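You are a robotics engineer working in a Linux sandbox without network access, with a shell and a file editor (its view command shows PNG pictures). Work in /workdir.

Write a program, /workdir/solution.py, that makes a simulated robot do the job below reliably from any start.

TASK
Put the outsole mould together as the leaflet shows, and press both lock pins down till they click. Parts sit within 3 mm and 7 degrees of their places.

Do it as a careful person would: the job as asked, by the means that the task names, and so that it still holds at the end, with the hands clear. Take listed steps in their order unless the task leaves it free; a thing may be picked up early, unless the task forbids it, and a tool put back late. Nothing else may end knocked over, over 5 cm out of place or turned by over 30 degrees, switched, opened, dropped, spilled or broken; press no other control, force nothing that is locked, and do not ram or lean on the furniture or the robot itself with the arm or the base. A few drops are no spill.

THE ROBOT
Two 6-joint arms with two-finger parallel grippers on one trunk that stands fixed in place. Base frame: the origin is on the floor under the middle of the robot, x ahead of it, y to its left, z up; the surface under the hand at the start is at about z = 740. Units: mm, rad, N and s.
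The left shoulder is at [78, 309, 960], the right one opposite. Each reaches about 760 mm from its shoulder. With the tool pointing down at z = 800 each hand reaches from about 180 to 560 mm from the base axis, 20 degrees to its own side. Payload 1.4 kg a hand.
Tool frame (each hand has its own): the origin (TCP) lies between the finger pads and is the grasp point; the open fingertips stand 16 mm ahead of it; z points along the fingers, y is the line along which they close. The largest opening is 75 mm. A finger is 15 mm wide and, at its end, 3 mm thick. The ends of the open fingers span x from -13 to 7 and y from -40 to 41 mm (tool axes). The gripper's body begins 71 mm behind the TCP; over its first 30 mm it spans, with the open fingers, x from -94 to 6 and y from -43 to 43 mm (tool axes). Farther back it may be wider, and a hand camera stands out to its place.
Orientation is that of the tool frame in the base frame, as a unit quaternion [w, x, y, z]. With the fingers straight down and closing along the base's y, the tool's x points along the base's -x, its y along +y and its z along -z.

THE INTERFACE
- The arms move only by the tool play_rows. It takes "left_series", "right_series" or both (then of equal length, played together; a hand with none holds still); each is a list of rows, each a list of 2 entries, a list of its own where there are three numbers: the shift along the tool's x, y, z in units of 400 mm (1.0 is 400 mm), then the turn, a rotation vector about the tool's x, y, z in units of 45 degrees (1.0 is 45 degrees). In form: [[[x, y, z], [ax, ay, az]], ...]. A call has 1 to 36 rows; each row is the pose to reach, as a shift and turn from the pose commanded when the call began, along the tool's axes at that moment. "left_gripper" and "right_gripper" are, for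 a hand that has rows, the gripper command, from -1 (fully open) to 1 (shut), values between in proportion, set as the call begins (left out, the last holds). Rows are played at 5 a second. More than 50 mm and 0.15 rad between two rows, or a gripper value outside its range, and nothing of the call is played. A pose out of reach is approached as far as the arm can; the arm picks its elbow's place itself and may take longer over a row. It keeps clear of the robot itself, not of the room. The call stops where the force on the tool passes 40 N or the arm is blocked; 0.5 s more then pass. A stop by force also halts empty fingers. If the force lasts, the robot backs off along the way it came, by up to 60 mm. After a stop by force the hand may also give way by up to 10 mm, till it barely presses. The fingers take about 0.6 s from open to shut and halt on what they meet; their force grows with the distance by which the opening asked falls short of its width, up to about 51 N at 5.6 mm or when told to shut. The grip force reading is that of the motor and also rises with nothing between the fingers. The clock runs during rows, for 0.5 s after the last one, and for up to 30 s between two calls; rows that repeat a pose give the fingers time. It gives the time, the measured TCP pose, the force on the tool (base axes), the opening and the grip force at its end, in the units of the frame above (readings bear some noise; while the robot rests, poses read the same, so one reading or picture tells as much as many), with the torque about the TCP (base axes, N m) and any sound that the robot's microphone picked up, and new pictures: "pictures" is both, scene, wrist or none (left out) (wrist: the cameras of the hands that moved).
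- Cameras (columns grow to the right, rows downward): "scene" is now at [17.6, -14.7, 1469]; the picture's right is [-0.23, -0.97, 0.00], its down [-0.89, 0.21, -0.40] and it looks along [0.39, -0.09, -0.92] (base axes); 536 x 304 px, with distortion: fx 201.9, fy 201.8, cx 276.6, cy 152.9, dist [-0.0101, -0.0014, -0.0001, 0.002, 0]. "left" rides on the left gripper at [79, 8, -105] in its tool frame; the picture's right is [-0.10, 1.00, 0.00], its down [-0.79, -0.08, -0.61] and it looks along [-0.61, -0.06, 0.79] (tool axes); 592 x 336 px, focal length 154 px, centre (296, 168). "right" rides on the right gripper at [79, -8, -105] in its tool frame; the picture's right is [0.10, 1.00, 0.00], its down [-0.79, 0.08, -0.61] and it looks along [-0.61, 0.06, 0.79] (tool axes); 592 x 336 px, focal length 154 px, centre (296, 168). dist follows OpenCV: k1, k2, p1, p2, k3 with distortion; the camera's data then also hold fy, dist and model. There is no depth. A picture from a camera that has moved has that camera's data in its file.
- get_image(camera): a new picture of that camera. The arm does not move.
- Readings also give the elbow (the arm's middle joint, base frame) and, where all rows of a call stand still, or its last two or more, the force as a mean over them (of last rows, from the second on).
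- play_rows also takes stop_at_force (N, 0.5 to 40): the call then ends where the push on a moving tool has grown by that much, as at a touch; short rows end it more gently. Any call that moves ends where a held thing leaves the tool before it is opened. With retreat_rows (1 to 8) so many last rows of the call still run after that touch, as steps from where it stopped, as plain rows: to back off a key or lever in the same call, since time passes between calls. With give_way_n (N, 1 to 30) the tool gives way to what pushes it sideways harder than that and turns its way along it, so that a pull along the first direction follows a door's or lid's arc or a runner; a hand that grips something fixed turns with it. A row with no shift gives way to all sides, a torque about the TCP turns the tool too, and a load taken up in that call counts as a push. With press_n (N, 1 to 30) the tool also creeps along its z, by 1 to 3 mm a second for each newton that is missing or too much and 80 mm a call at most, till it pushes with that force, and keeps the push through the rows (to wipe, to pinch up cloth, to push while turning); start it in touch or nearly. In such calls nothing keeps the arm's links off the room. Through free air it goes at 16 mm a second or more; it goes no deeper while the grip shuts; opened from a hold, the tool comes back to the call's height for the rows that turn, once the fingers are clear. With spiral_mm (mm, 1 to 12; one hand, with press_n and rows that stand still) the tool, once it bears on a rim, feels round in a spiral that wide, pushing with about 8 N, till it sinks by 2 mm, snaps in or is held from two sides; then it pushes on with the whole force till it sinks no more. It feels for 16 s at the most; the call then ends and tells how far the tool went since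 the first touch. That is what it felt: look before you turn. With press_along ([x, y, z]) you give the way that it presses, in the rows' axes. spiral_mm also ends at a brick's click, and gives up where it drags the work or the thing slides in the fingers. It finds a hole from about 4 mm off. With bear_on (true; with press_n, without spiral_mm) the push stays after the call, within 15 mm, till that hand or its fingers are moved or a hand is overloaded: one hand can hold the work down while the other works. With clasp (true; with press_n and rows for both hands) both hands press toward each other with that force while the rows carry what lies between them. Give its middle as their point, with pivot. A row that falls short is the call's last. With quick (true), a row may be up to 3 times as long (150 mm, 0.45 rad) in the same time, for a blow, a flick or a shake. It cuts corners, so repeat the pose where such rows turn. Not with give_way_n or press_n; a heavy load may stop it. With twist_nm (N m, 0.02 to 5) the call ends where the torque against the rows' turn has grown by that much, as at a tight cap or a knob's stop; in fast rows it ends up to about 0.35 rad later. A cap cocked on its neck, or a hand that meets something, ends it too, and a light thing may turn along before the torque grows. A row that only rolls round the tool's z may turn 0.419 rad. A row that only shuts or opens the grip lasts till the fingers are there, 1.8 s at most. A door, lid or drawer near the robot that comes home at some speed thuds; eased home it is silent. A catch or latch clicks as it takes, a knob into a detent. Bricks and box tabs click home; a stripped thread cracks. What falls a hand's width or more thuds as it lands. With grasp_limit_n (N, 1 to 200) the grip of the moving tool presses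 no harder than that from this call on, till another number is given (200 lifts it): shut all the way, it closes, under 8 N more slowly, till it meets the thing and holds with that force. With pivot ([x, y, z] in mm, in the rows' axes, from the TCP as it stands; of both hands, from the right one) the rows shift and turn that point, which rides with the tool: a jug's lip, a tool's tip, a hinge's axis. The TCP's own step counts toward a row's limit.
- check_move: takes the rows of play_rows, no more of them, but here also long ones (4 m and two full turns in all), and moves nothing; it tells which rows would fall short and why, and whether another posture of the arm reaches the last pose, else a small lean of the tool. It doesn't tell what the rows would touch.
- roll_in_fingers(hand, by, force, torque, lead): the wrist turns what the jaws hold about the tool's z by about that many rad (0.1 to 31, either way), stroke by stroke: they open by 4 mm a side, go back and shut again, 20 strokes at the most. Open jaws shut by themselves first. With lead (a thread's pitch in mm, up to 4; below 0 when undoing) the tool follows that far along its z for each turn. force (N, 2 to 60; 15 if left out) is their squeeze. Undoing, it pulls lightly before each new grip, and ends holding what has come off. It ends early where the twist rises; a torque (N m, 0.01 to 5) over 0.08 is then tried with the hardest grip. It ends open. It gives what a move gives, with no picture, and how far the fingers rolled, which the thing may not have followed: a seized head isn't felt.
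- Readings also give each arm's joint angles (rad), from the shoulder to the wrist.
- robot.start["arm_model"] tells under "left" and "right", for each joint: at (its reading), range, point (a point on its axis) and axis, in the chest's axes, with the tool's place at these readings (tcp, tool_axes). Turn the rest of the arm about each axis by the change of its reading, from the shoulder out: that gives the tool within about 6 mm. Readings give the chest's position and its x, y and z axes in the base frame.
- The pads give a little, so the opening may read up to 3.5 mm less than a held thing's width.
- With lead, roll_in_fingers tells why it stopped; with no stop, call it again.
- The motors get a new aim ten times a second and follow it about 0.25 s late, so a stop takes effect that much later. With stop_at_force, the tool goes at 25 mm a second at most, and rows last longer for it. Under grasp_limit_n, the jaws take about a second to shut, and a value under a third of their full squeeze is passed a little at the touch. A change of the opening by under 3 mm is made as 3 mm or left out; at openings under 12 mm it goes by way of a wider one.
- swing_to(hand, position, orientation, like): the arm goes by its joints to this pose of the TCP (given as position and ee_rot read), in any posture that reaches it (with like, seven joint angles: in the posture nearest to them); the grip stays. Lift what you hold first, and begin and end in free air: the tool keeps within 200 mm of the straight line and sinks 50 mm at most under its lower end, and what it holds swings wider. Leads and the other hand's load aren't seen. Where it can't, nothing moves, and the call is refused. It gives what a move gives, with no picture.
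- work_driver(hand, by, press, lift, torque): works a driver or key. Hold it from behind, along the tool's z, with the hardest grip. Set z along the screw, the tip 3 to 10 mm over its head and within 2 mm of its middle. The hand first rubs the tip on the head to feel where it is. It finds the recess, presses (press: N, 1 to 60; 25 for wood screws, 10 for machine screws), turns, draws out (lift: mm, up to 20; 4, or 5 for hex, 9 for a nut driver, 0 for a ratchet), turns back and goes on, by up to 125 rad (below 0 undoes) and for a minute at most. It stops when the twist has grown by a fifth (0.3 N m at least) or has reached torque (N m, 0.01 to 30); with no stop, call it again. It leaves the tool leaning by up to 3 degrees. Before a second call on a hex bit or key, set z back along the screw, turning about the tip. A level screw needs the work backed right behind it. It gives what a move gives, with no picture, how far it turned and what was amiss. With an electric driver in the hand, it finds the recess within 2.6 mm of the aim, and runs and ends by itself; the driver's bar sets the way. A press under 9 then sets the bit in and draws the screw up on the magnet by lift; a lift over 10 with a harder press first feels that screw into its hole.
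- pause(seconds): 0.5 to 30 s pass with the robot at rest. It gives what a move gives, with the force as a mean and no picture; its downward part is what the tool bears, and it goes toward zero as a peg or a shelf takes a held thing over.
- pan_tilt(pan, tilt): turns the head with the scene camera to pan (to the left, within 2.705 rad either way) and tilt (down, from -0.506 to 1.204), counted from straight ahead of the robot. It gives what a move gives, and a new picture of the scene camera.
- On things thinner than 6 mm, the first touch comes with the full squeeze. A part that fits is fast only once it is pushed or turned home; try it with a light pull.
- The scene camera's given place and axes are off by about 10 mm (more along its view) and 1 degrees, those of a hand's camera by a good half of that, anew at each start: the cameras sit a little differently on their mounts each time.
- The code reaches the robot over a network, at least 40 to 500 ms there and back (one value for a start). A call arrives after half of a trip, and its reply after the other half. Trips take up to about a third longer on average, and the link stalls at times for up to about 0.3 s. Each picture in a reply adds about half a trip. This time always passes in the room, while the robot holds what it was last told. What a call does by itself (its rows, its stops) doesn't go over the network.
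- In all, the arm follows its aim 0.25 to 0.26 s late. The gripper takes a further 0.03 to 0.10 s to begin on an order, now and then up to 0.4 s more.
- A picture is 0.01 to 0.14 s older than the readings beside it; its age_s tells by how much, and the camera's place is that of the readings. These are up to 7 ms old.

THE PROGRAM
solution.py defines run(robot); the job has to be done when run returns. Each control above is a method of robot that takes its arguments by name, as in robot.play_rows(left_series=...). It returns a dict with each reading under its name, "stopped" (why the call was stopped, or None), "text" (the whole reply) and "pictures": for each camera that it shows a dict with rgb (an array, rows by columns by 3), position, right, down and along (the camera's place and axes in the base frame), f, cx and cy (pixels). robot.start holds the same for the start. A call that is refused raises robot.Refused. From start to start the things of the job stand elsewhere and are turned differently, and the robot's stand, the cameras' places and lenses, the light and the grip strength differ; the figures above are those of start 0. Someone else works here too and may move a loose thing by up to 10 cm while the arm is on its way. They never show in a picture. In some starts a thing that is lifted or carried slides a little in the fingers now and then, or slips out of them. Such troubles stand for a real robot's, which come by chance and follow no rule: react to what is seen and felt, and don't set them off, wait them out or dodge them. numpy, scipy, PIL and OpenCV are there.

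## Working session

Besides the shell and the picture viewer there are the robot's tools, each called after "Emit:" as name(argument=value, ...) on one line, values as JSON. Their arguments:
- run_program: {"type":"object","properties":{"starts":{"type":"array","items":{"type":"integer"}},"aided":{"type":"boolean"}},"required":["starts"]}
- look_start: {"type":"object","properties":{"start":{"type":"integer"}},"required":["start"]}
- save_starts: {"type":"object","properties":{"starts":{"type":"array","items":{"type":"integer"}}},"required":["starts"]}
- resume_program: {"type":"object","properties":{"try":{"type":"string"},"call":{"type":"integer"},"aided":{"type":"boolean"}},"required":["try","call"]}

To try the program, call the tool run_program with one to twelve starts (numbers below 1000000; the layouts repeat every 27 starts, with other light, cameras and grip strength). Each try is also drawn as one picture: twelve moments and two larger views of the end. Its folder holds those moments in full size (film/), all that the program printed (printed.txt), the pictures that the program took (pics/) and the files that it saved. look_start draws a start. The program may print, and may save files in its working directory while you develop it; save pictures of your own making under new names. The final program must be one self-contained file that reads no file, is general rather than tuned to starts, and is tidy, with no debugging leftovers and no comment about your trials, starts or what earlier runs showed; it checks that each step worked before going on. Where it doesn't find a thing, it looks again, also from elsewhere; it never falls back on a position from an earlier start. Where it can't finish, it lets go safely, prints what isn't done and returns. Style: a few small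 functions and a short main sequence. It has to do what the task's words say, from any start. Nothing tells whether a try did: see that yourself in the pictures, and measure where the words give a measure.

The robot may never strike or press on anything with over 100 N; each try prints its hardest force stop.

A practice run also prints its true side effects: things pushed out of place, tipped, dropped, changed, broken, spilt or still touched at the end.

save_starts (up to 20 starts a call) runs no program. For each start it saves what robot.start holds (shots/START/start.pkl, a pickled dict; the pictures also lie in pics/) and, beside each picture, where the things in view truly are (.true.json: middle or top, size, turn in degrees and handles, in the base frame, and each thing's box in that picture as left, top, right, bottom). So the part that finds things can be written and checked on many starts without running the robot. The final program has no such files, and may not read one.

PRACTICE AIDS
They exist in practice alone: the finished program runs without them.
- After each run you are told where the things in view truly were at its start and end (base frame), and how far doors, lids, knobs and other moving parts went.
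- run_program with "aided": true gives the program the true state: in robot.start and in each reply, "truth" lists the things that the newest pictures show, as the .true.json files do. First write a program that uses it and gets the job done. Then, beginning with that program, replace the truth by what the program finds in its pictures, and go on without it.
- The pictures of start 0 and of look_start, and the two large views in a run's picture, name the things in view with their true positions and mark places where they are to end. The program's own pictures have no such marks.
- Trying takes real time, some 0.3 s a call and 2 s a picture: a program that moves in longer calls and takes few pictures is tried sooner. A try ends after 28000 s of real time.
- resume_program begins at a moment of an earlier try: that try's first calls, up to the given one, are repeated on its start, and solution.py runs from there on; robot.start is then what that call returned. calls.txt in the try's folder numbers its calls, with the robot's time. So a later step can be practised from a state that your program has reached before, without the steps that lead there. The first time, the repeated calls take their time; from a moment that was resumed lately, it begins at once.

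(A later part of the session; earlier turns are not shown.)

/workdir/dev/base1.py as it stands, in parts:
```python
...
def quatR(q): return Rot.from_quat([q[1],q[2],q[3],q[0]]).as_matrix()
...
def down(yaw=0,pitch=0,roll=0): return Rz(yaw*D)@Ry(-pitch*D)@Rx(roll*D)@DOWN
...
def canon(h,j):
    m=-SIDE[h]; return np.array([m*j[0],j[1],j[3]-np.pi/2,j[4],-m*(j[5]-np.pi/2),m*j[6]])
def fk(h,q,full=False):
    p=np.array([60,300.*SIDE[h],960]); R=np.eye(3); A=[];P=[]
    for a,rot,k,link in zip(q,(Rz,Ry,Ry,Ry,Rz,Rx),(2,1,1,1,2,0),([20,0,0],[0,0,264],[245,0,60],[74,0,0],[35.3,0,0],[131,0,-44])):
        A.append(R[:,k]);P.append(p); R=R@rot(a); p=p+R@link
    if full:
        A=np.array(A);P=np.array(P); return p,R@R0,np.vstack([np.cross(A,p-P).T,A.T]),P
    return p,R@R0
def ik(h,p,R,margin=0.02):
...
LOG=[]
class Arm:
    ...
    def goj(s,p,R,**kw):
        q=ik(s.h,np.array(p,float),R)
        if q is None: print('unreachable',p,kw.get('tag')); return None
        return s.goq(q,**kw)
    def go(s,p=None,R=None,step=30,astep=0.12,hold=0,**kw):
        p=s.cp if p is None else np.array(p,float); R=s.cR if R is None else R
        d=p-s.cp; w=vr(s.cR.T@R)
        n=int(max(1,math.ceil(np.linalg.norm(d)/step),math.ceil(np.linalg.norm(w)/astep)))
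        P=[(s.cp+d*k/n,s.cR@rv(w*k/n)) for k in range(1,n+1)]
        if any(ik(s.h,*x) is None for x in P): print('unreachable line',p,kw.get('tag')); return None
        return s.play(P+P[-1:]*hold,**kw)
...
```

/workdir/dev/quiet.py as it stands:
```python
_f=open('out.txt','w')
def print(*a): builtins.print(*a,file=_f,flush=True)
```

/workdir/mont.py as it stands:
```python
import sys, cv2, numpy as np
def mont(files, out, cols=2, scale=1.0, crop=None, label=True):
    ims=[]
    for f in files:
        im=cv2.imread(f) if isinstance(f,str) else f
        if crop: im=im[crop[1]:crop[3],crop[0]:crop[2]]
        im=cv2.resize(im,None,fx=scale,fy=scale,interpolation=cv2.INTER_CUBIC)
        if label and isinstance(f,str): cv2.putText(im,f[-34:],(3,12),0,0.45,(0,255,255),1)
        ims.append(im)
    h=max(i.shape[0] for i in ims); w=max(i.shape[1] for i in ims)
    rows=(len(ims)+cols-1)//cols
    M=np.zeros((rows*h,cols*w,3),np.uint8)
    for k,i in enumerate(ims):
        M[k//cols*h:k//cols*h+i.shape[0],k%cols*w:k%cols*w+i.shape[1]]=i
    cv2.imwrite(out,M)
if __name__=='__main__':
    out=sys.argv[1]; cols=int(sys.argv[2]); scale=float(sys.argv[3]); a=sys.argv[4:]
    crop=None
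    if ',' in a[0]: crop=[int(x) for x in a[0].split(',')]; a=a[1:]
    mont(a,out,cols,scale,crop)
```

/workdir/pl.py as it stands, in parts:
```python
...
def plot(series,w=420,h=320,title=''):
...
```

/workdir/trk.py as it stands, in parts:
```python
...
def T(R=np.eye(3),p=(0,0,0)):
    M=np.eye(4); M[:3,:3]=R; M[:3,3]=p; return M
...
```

```bash
cd /workdir; cut -c1-150 runs/008_start3/out.txt; python3 - <<'E'
from trk import *; from pl import plot
L=[o for o in pickle.load(open('runs/008_start3/log.pkl','rb')) if o.get('tag')=='loop']
c=np.array([o['cq'] for o in L]); q=np.array([canon('right',o['right_joint angles']) for o in L]); c0=c[0]-.004
q2=np.array([ik('right',np.array(o['right_position']),quatR(o['right_ee_rot'])) for o in L])
mont([plot([np.c_[c[:,j]-c0[j],q[:,j]-c0[j]]*1e3,np.c_[c[:,j]-c0[j],c[:,j]-c0[j]]*1e3],title=f'j{j+1}') for j in range(6)],'v/a.png',3)
# motor torque vs lag
tau=np.array([fk('right',x,True)[2].T@np.r_[np.array(o['right_wrist_force'])/1e3,o['right_torque']] for x,o in zip(q,L)])
for j in range(6): print(j,np.polyfit(q[:,j]-c[:,j],tau[:,j],1),np.std(tau[:,j]-np.polyval(np.polyfit(q[:,j]-c[:,j],tau[:,j],1),q[:,j]-c[:,j])))
print(np.std(q-q2,0)*1e3)
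E
```

```text
 right t 4.4 cmd [ 500. -150.  880.] err [-4.4 -1.9 -0.6] dq [ 0.9 -9.5 16.2  3.9 -5.5 -1.1] F [-7.1, -2.6, -0.7] w 75.0 None
dither0 right t 54.0 cmd [ 494.2 -152.5  875.8] err [ 0.6  0.6 -1.6] dq [ 1.1  4.5 -0.  -4.2  3.6 -3. ] F [1.5, 0.6, -1.0] w 75.0 None
dither0 right t 57.8 cmd [ 507.  -131.1  876.2] err [-0.4 -0.6 -0.6] dq [ 0.8  0.1  0.3  1.9  0.2 -5.3] F [-0.4, 0.8, -0.9] w 75.0 None
dither0 right t 61.9 cmd [ 526.3 -179.8  896.2] err [ 0.5 -0.4 -1.9] dq [-0.4  9.1 -7.4  4.9 -0.2 -3.6] F [-1.9, 0.3, -0.8] w 75.0 None
dither0 right t 65.9 cmd [ 488.4 -151.   865.2] err [-1.2 -1.3 -4.2] dq [-2.5  9.2  0.1  2.   0.5  2.3] F [-1.2, -0.5, -0.5] w 75.0 None
dither0 right t 70.0 cmd [ 508.6 -135.5  887.5] err [-1.2  0.2 -2. ] dq [-0.2  2.7  1.5  2.6  2.3 -2.7] F [-2.7, 0.1, -1.2] w 75.0 None
dither0 right t 73.8 cmd [ 502.1 -162.5  883.3] err [-1.   0.5 -1.5] dq [ 3.2  1.8  3.  -1.3 -3.9  2.2] F [-2.6, -0.6, -1.3] w 75.0 None
dither1 right t 78.0 cmd [ 487.4 -168.1  872.3] err [-0.7 -0.8 -1.3] dq [-0.5  3.4  0.7  1.1 -0.7 -1.5] F [1.5, -0.5, 0.0] w 75.0 None
dither1 right t 82.4 cmd [ 487.9 -124.   868.1] err [-0.3  0.6 -1.5] dq [ 2.5  5.1 -2.7  3.4 -2.2  1.1] F [2.6, 0.2, 1.1] w 75.0 None
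dither1 right t 86.9 cmd [ 492.5 -125.   861.4] err [-0.2 -0.4 -0.6] dq [-1.2  3.  -1.5  4.2 -0.3 -1.8] F [-1.7, -0.4, -0.3] w 75.0 None
dither1 right t 91.3 cmd [ 497.8 -176.4  869.9] err [-1.8  0.1 -2.7] dq [ 1.5  2.6  4.3 -0.9  0.  -0.3] F [-1.2, -0.6, -0.8] w 75.0 None
dither1 right t 95.9 cmd [ 492.4 -157.5  880.5] err [-0.1  0.6 -2.3] dq [ 2.   7.6 -3.  -0.2 -0.3 -0.4] F [3.2, -0.4, 0.4] w 75.0 None
dither1 right t 100.3 cmd [ 497.7 -125.9  860.6] err [-0.8  0.  -0.6] dq [ 2.4  0.9 -1.8  4.1 -2.  -0.6] F [4.3, 1.6, 1.3] w 75.0 None
0 [33.7  0. ] 0.22506913264314793
1 [39.1 -0. ] 0.5073356814497623
2 [85.8  0. ] 0.8522444284052973
3 [-5.7 -0.1] 0.6636085255566091
4 [12.2 -0. ] 0.09216425507999294
5 [ 8.9 -0. ] 0.039130809693424556
[0.7 0.9 1.3 1.4 1.3 1. ]
```

View /workdir/v/a.png

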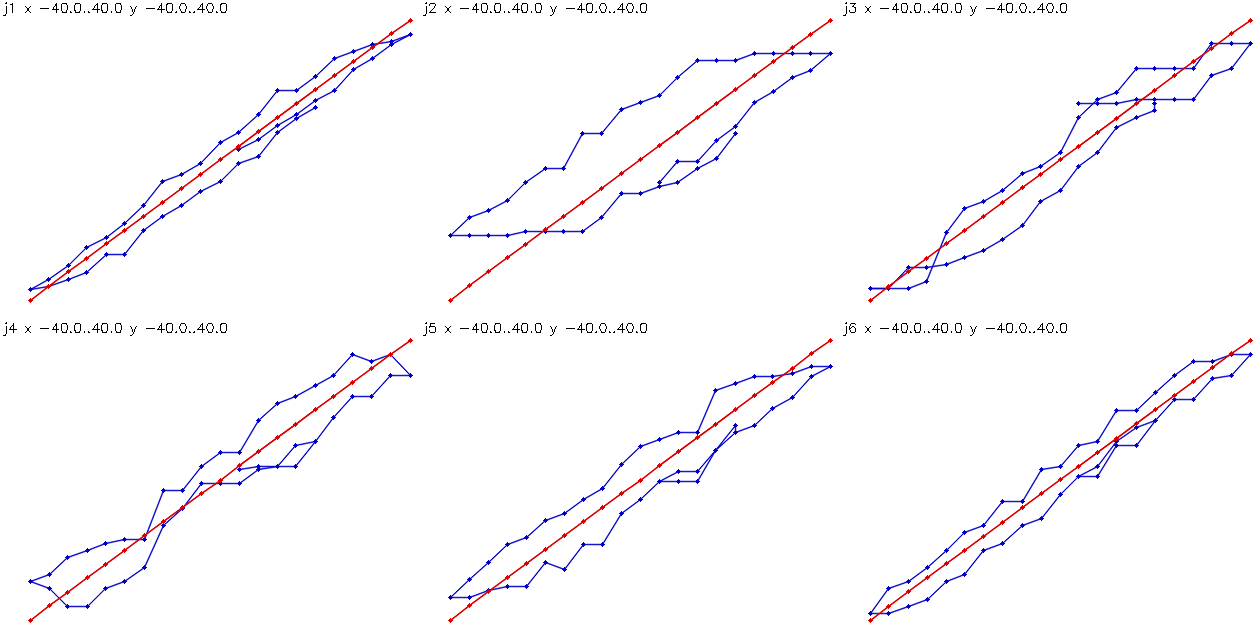

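```bash
cd /workdir
python3 - <<'E'
from trk import *
import glob,json
ims={'left':[],'right':[]}
for s in list(range(20))+[27,28,29,30,34,54]:
    d=pickle.load(open(f'shots/{s}/start.pkl','rb'))
    for h in ims: ims[h].append(d['pictures'][h]['rgb'])
o=[]
for h in ims:
    o+= [cv2.resize(np.clip(i[120:200,205:385,::-1]*1.5,0,255).astype(np.uint8),None,fx=2,fy=2) for i in ims[h][:15]]
mont(o,'v/a.png',5)
E
```

```text
(no output)
```

View /workdir/v/a.png

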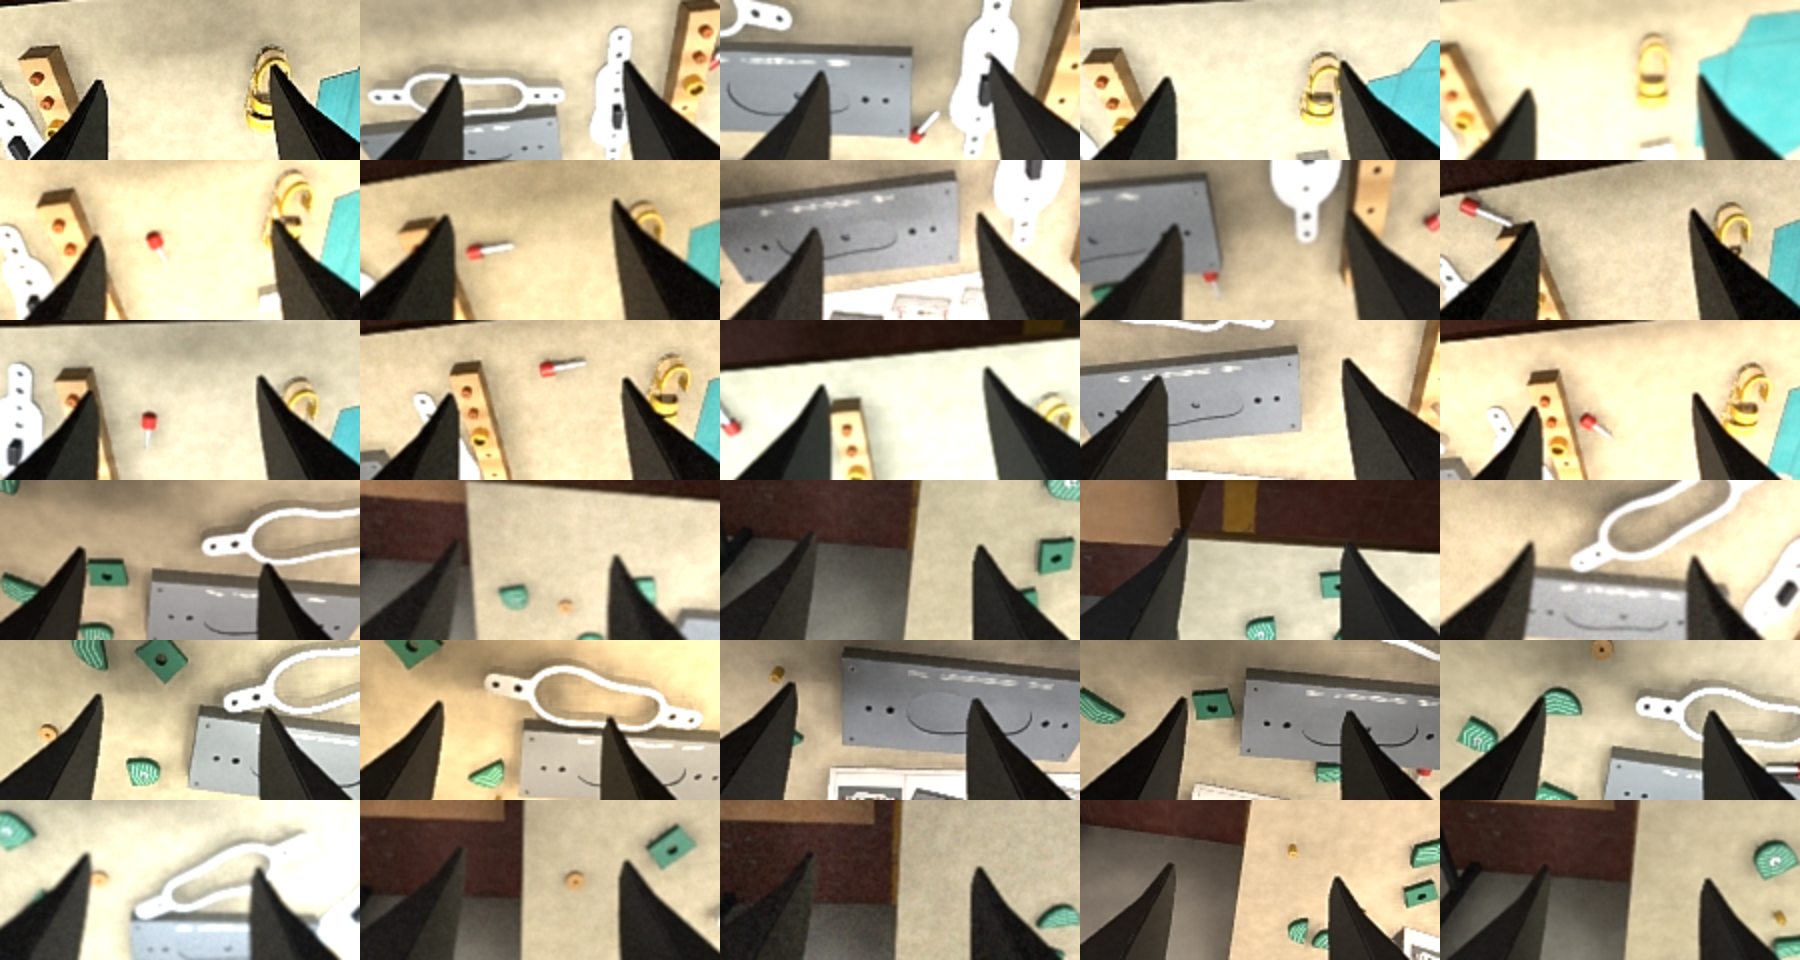

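```bash
cd /workdir; cat dev/base1.py dev/quiet.py > solution.py; cat >> solution.py <<'E'
def main(robot):
    L=Arm(robot,'left'); R=Arm(robot,'right')
    L.goj([300,400,960],down(20))
    R.goj([400,-300,860],down(0,0))
    for g in (-1,-.4,.2,.7,1): R.go(grip=g,hold=4,pic='wrist',tag='fing')
    # right hand shown to the left camera
    R.goj([400,-60,900],down(0,0),grip=-1)
    L.goj([400,110,1000],down(-90,40),pic='both',hold=2,tag='side')
    R.go(grip=1,hold=4); LOG.append(dict(robot.get_image(camera='left'),tag='side',hand='left'))
    R.goj([400,-60,900],down(90,0),grip=-1); L.go(pic='both',tag='side')
    R.go(grip=1,hold=4); L.go(pic='both',tag='side')
    L.goj([300,400,960],down(20))
    for yaw,pitch in ((30,25),(90,10)):
        R.goj([430,-90,830],down(yaw,pitch))
        for z in list(range(800,770,-6))+list(range(770,735,-5)):
            R.go([430,-90,z],tag='press',hold=2,pic='wrist' if z in (788,760,740) else None)
        for dx,dy in ((8,0),(16,0),(0,0),(0,8),(0,16),(0,0)): R.go([430+dx,-90+dy,755],tag='slide',hold=2)
        R.go([430,-90,830])
E
```

```text
(no output)
```

Emit:
run_program(starts=[7])

```text
start 7: the program ran to its end; ended at 92 s after 56 calls; force stops 0; side effects: none; picture: runs/009_start7/film.png
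truly, at the start (base frame, mm): heel tread plate middle [669.0, -284.0, 752.0], turned 30.0 degrees; arch tread plate middle [520.0, -224.0, 747.0], turned 39.0 degrees; ball tread plate middle [259.0, -228.0, 747.0], turned 128.0 degrees; toe tread plate middle [436.0, -351.0, 747.0], turned 121.0 degrees; size stamp middle [424.0, -213.0, 750.0], turned 156.0 degrees; heel filler middle [331.0, -248.0, 745.0], turned 0.0 degrees; mould frame middle [290.0, 19.0, 751.0], turned 66.0 degrees; mould lid middle [375.0, 240.0, 755.0], turned 2.0 degrees; guide pin middle [517.0, 335.0, 782.0], turned -90.0 degrees; air vent middle [303.0, 335.0, 776.0], turned -90.0 degrees; guide pin middle [477.0, 335.0, 782.0], turned -90.0 degrees; air vent middle [269.0, 335.0, 776.0], turned -90.0 degrees; pouring bush middle [343.0, 335.0, 779.0], turned -90.0 degrees; lock pin middle [406.0, 454.0, 750.0], turned -96.0 degrees; lock pin middle [553.0, 418.0, 750.0], turned -57.0 degrees; mould leaflet middle [654.0, 56.0, 873.0], turned -86.0 degrees
truly, at the end (base frame, mm): heel tread plate middle [669.0, -284.0, 752.0], turned 30.0 degrees; arch tread plate middle [520.0, -224.0, 747.0], turned 39.0 degrees; ball tread plate middle [259.0, -228.0, 747.0], turned 128.0 degrees; toe tread plate middle [436.0, -351.0, 747.0], turned 121.0 degrees; heel filler middle [331.0, -248.0, 745.0], turned 0.0 degrees; mould frame middle [290.0, 19.0, 751.0], turned 66.0 degrees; mould lid middle [375.0, 240.0, 755.0], turned 2.0 degrees; guide pin middle [517.0, 335.0, 782.0], turned -90.0 degrees; guide pin middle [477.0, 335.0, 782.0], turned -90.0 degrees; pouring bush middle [343.0, 335.0, 779.0], turned -90.0 degrees; lock pin middle [406.0, 454.0, 750.0], turned -96.0 degrees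; lock pin middle [553.0, 418.0, 750.0], turned -57.0 degrees; mould leaflet middle [654.0, 56.0, 873.0], turned -86.0 degrees; yellow sandal middle [327.0, 595.0, 760.0], turned -5.0 degrees; buckle pack middle [477.0, 595.0, 751.0], turned -82.0 degrees; shoe box lid flap middle [402.0, 680.0, 741.0], turned to 0.0 degrees (shut 90.0, open 0.0)
truly, parts that move: shoe box lid flap turns from 90 (shut) to 0 (open) degrees: 0 at the start, 0 to 0 on the way, 0 at the end
```

```bash
cd /workdir; d=$(ls -d runs/*_start7 | tail -1); cut -c1-170 $d/out.txt | grep -E "press|slide|fing" | sed 's/right t//'; python3 - <<E
from trk import *
L=pickle.load(open('$d/log.pkl','rb'))
o=[np.clip(x['pictures'][x['hand']]['rgb'][...,::-1]*1.6,0,255).astype(np.uint8) for x in L if x.get('tag') in ('fing','side')]
mont(o,'v/a.png',3)
E
```

```text
fing  7.0 cmd [ 400. -300.  860.] err [0.4 1.7 2.2] dq [  5.  -11.3   5.1  -4.4  -2.2   5. ] F [0.0, 0.6, 0.8] w 74.9 None
fing  9.0 cmd [ 400. -300.  860.] err [-0.6  2.1  0.6] dq [  7.  -11.3  12.1  -9.4  -2.2   5. ] F [0.3, 0.6, 1.1] w 52.9 None
fing  11.0 cmd [ 400. -300.  860.] err [-0.7  2.3  0.5] dq [  7.  -11.3  12.1  -9.4  -2.2   5. ] F [0.4, -1.0, 2.1] w 29.9 None
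fing  13.0 cmd [ 400. -300.  860.] err [-0.7  1.9  0.4] dq [ 5.  -9.3 12.1 -9.4 -2.2  5. ] F [-1.2, 0.7, 1.1] w 11.2 None
fing  15.0 cmd [ 400. -300.  860.] err [-0.8  2.2  0.4] dq [ 7.  -9.3 12.1 -9.4 -2.2  5. ] F [-1.8, -0.3, 0.8] w 0.0 None
press  40.7 cmd [430. -90. 800.] err [5.9 1.5 7.6] dq [ -4.7  -6.2 -19.9  12.9   1.4  -8.8] F [-0.2, 0.0, 2.4] w 0.0 None
press  42.0 cmd [430. -90. 794.] err [ 3.6 -0.1  5.4] dq [ -4.7  -5.7 -13.6  14.    1.4  -8.8] F [0.5, 0.7, 0.9] w 0.0 None
press  43.3 cmd [430. -90. 788.] err [3.9 1.  6.3] dq [ -2.7  -7.7 -13.7  13.    1.4  -6.8] F [0.7, -0.2, 1.8] w 0.0 None
press  44.7 cmd [430. -90. 782.] err [2.4 0.3 5.4] dq [-2.7 -9.9 -7.2  9.9  0.4 -6.8] F [0.8, 0.0, 1.3] w 0.0 None
press  46.0 cmd [430. -90. 776.] err [2.7 0.2 7.2] dq [ -2.7 -15.6  -7.2  13.5   0.4  -4.8] F [0.1, -0.5, 4.0] w 0.0 None
press  47.3 cmd [430. -90. 770.] err [ 2.7  0.2 13. ] dq [ -2.7 -28.5 -11.7  32.    0.4  -4.8] F [-1.0, -0.9, 8.7] w 0.0 None
press  48.6 cmd [430. -90. 765.] err [ 2.5  0.5 17.7] dq [ -0.7 -41.3 -13.   46.    0.4  -4.8] F [-1.4, -1.4, 11.2] w 0.0 None
press  49.9 cmd [430. -90. 760.] err [ 2.5  0.4 22.5] dq [ -2.7 -54.2 -15.9  61.9   0.4  -4.8] F [-4.0, -2.4, 13.6] w 0.0 None
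press  51.3 cmd [430. -90. 755.] err [ 2.4  0.5 27.2] dq [ -0.7 -67.4 -18.5  75.7   0.4  -4.8] F [-4.4, -3.1, 15.5] w 0.0 None
press  52.6 cmd [430. -90. 750.] err [ 2.7  0.3 32.1] dq [ -2.7 -79.8 -20.7  91.3   0.4  -4.8] F [-7.6, -3.2, 19.1] w 0.0 None
press  53.9 cmd [430. -90. 745.] err [ 2.6  0.5 36.9] dq [ -0.7 -93.5 -22.5 106.7   0.4  -4.8] F [-10.1, -5.4, 21.1] w 0.0 None
press  55.2 cmd [430. -90. 740.] err [ 2.6  0.5 41.6] dq [  -0.7 -105.3  -23.9  119.9    0.4   -4.8] F [-11.3, -6.4, 25.3] w 0.0 None
slide  56.6 cmd [438. -90. 755.] err [-4.7 -0.5 27.2] dq [  4.1 -78.6  -0.9  81.2   1.3   2.1] F [-10.9, -3.9, 17.4] w 0.0 None
slide  58.0 cmd [446. -90. 755.] err [-11.7  -0.5  27.4] dq [  6.6 -82.1   1.5 108.3  11.3  10.7] F [-11.3, -3.9, 16.3] w 0.0 None
slide  59.2 cmd [430. -90. 755.] err [ 2.3  1.5 27.5] dq [ -5.7 -64.4 -27.5  86.7  17.4  -2.8] F [-3.4, -2.6, 16.7] w 0.0 None
slide  60.5 cmd [430. -82. 755.] err [ 1.6 -5.5 26.9] dq [-11.1 -75.4  -6.6  76.7  -3.2 -11.6] F [-6.3, -6.0, 15.6] w 0.0 None
slide  61.9 cmd [430. -74. 755.] err [  1.1 -12.4  27.3] dq [-14.2 -79.8   1.2  83.2 -25.  -19.1] F [-7.1, -6.9, 16.1] w 0.0 None
slide  63.1 cmd [430. -90. 755.] err [ 2.7  0.5 27.3] dq [  4.3 -66.4 -22.5  79.7 -19.6   2.2] F [-3.8, -1.6, 15.9] w 0.0 None
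press  68.4 cmd [430. -90. 800.] err [ 3.1 -1.3  7.5] dq [ -4.3 -17.4  -4.6   6.5  -6.2  11.7] F [-0.4, 0.4, 1.8] w 0.0 None
press  69.7 cmd [430. -90. 794.] err [ 2.6 -1.5  7.3] dq [ -4.3 -16.8  -1.3   4.7  -6.2   9.7] F [0.4, 0.0, 1.2] w 0.0 None
press  71.0 cmd [430. -90. 788.] err [ 3.  -1.   6.8] dq [ -4.3 -12.7  -5.4   5.7  -6.2   9.7] F [0.8, 0.5, 1.9] w 0.0 None
press  72.4 cmd [430. -90. 782.] err [ 3.8 -0.3  6.8] dq [ -2.3  -9.8 -12.    9.4  -6.2   9.7] F [-0.3, -0.1, 0.9] w 0.0 None
press  73.7 cmd [430. -90. 776.] err [ 3.7 -0.2  7.9] dq [ -2.3 -12.4 -12.   13.   -6.2   9.7] F [-0.9, -0.3, 2.4] w 0.0 None
press  75.0 cmd [430. -90. 770.] err [ 3.7 -0.2 13.6] dq [ -2.3 -24.2 -17.4  30.3  -6.2   9.7] F [0.6, -0.1, 6.0] w 0.0 None
press  76.3 cmd [430. -90. 765.] err [ 3.7 -0.1 18.4] dq [ -2.3 -34.4 -21.5  44.5  -6.2   9.7] F [0.0, -1.3, 8.2] w 0.0 None
press  77.6 cmd [430. -90. 760.] err [ 3.6 -0.5 23.1] dq [ -2.3 -42.7 -25.2  56.6  -7.2   9.7] F [-0.6, -0.5, 10.0] w 0.0 None
press  79.0 cmd [430. -90. 755.] err [ 3.5 -0.4 28. ] dq [ -2.3 -53.3 -27.5  70.4  -7.2   9.7] F [0.4, -1.6, 11.9] w 0.0 None
press  80.3 cmd [430. -90. 750.] err [ 3.6 -0.4 32.7] dq [ -2.3 -64.1 -30.4  83.2  -7.2   9.7] F [-2.3, -2.0, 13.7] w 0.0 None
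press  81.6 cmd [430. -90. 745.] err [ 3.9 -0.4 37.6] dq [ -2.3 -74.2 -32.9  96.7  -7.2  11.7] F [-2.8, -2.2, 16.3] w 0.0 None
press  82.9 cmd [430. -90. 740.] err [ 3.9 -0.4 42.4] dq [ -2.3 -85.4 -35.1 110.1  -9.2  11.7] F [-2.8, -2.8, 17.9] w 0.0 None
slide  84.2 cmd [438. -90. 755.] err [-2.9 -2.  28. ] dq [  2.2 -61.4 -12.   75.6  -8.1  19.2] F [-6.4, -2.6, 10.7] w 0.0 None
slide  85.5 cmd [446. -90. 755.] err [-10.1  -2.   28.1] dq [ 11.3 -65.2  -0.9  89.   -8.9  26.4] F [-7.2, -1.5, 12.0] w 0.0 None
slide  86.8 cmd [430. -90. 755.] err [ 3.7 -0.5 28.2] dq [ -2.3 -53.3 -28.5  70.4  -7.2   7.7] F [1.4, 0.9, 12.3] w 0.0 None
slide  88.1 cmd [430. -82. 755.] err [ 3.4 -7.5 27.8] dq [-10.9 -63.7  -6.9  64.5 -18.8  -1.1] F [-4.8, -4.0, 11.4] w 0.0 None
slide  89.5 cmd [430. -74. 755.] err [  3.1 -14.5  27.8] dq [-16.3 -66.6   0.8  68.9 -43.3  -0.5] F [-3.9, -7.0, 11.3] w 0.0 None
slide  90.8 cmd [430. -90. 755.] err [ 4.4 -1.6 27.8] dq [  7.7 -52.3 -27.5  67.4 -42.2  14.7] F [1.6, 1.5, 12.4] w 0.0 None
```

View /workdir/v/a.png

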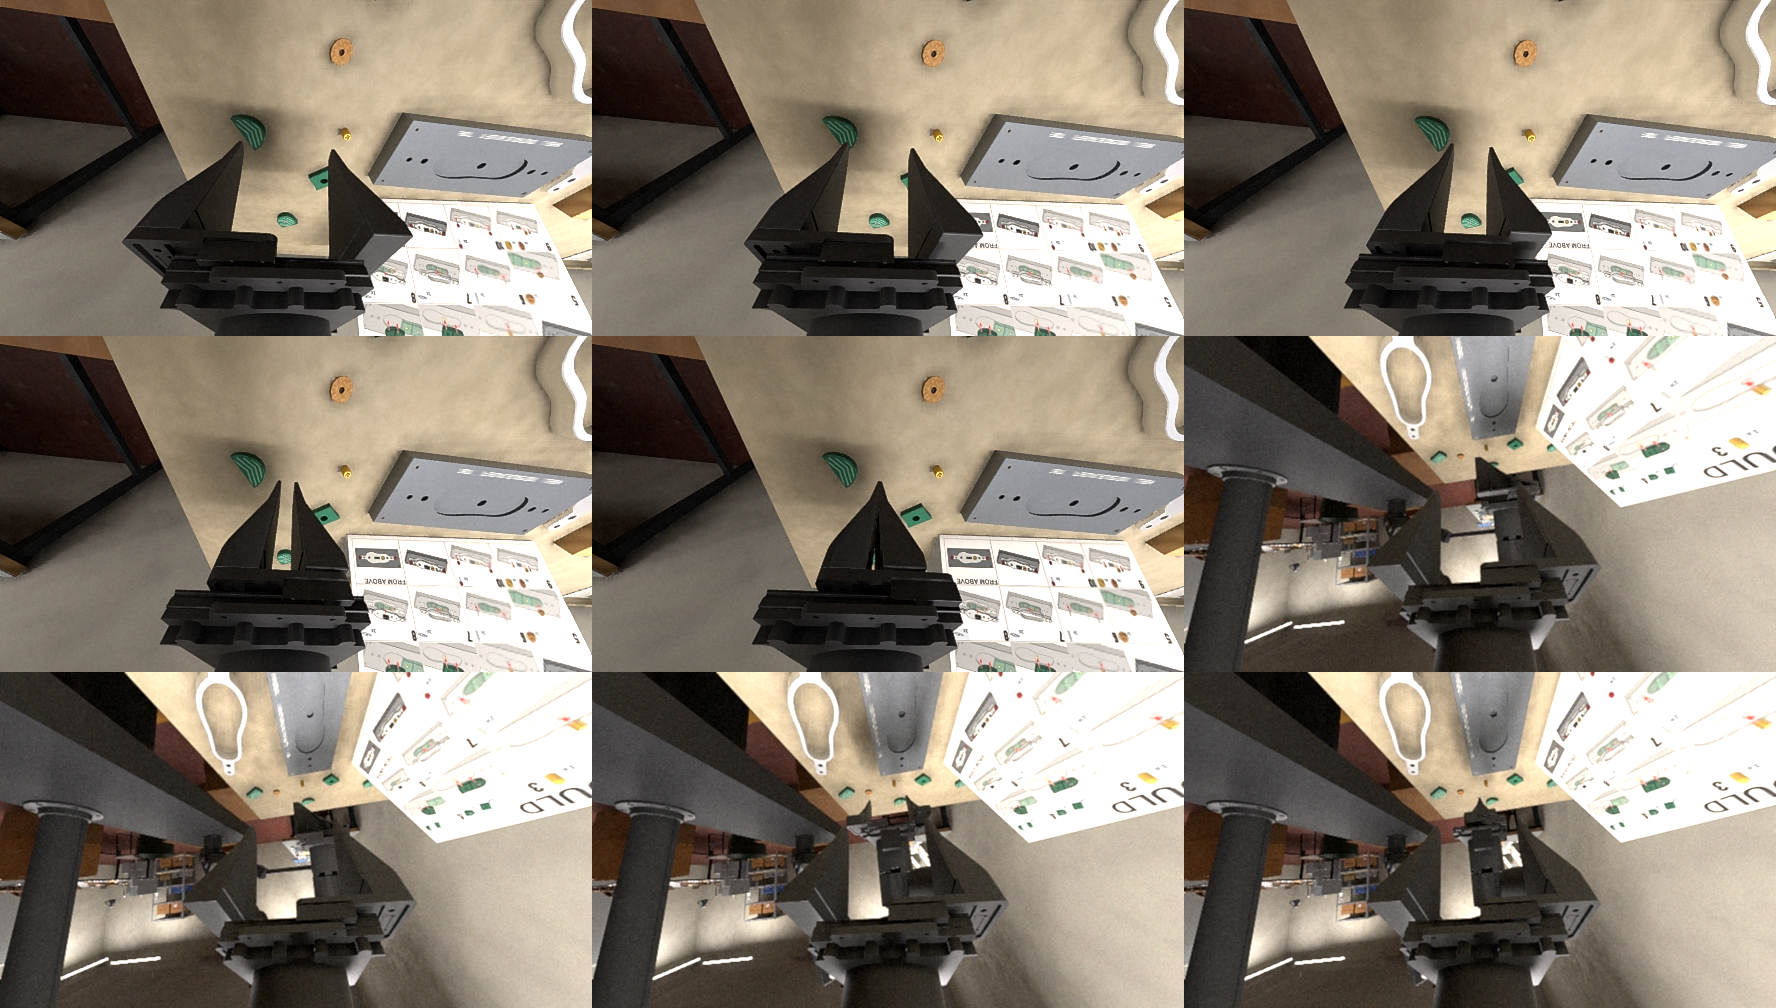

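```bash
cd /workdir; ls -la; ls dev runs v | head -150
```

```text
total 80
drwxr-xr-x  8 agent agent 4096 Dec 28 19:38 .
drwxr-xr-x 22 root  root  4096 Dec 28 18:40 ..
-rw-r--r--  1 agent agent 2499 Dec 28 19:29 cal1.py
-rw-r--r--  1 agent agent 2067 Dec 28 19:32 cal2.py
-rw-r--r--  1 agent agent  938 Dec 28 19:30 cal3.py
drwxr-xr-x  2 agent agent 4096 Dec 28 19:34 dev
-rw-r--r--  1 agent agent 2532 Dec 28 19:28 fitbase.py
-rw-r--r--  1 agent agent 1524 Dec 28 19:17 kin.py
-rw-r--r--  1 agent agent  921 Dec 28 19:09 mont.py
drwxr-xr-x  2 agent agent 4096 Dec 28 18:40 pics
-rw-r--r--  1 agent agent  612 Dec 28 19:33 pl.py
-rw-r--r--  1 agent agent  757 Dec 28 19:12 rect.py
drwxr-xr-x 10 agent agent 4096 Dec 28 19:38 runs
drwxr-xr-x 28 agent agent 4096 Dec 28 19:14 shots
-rw-r--r--  1 agent agent 5230 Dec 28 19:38 solution.py
drwxr-xr-x  3 agent agent 4096 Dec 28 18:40 start0
-rw-r--r--  1 agent agent 2363 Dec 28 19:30 trk.py
drwxr-xr-x  2 agent agent 4096 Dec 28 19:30 v
dev:
base0.py
base1.py
quiet.py

runs:
002_start1
003_start7
004_start7
006_start7
007_start3
007_start7
008_start3
009_start7

v:
a.png
b.png
basefit.pkl
c.png
cal1.pkl
cal2.pkl
```

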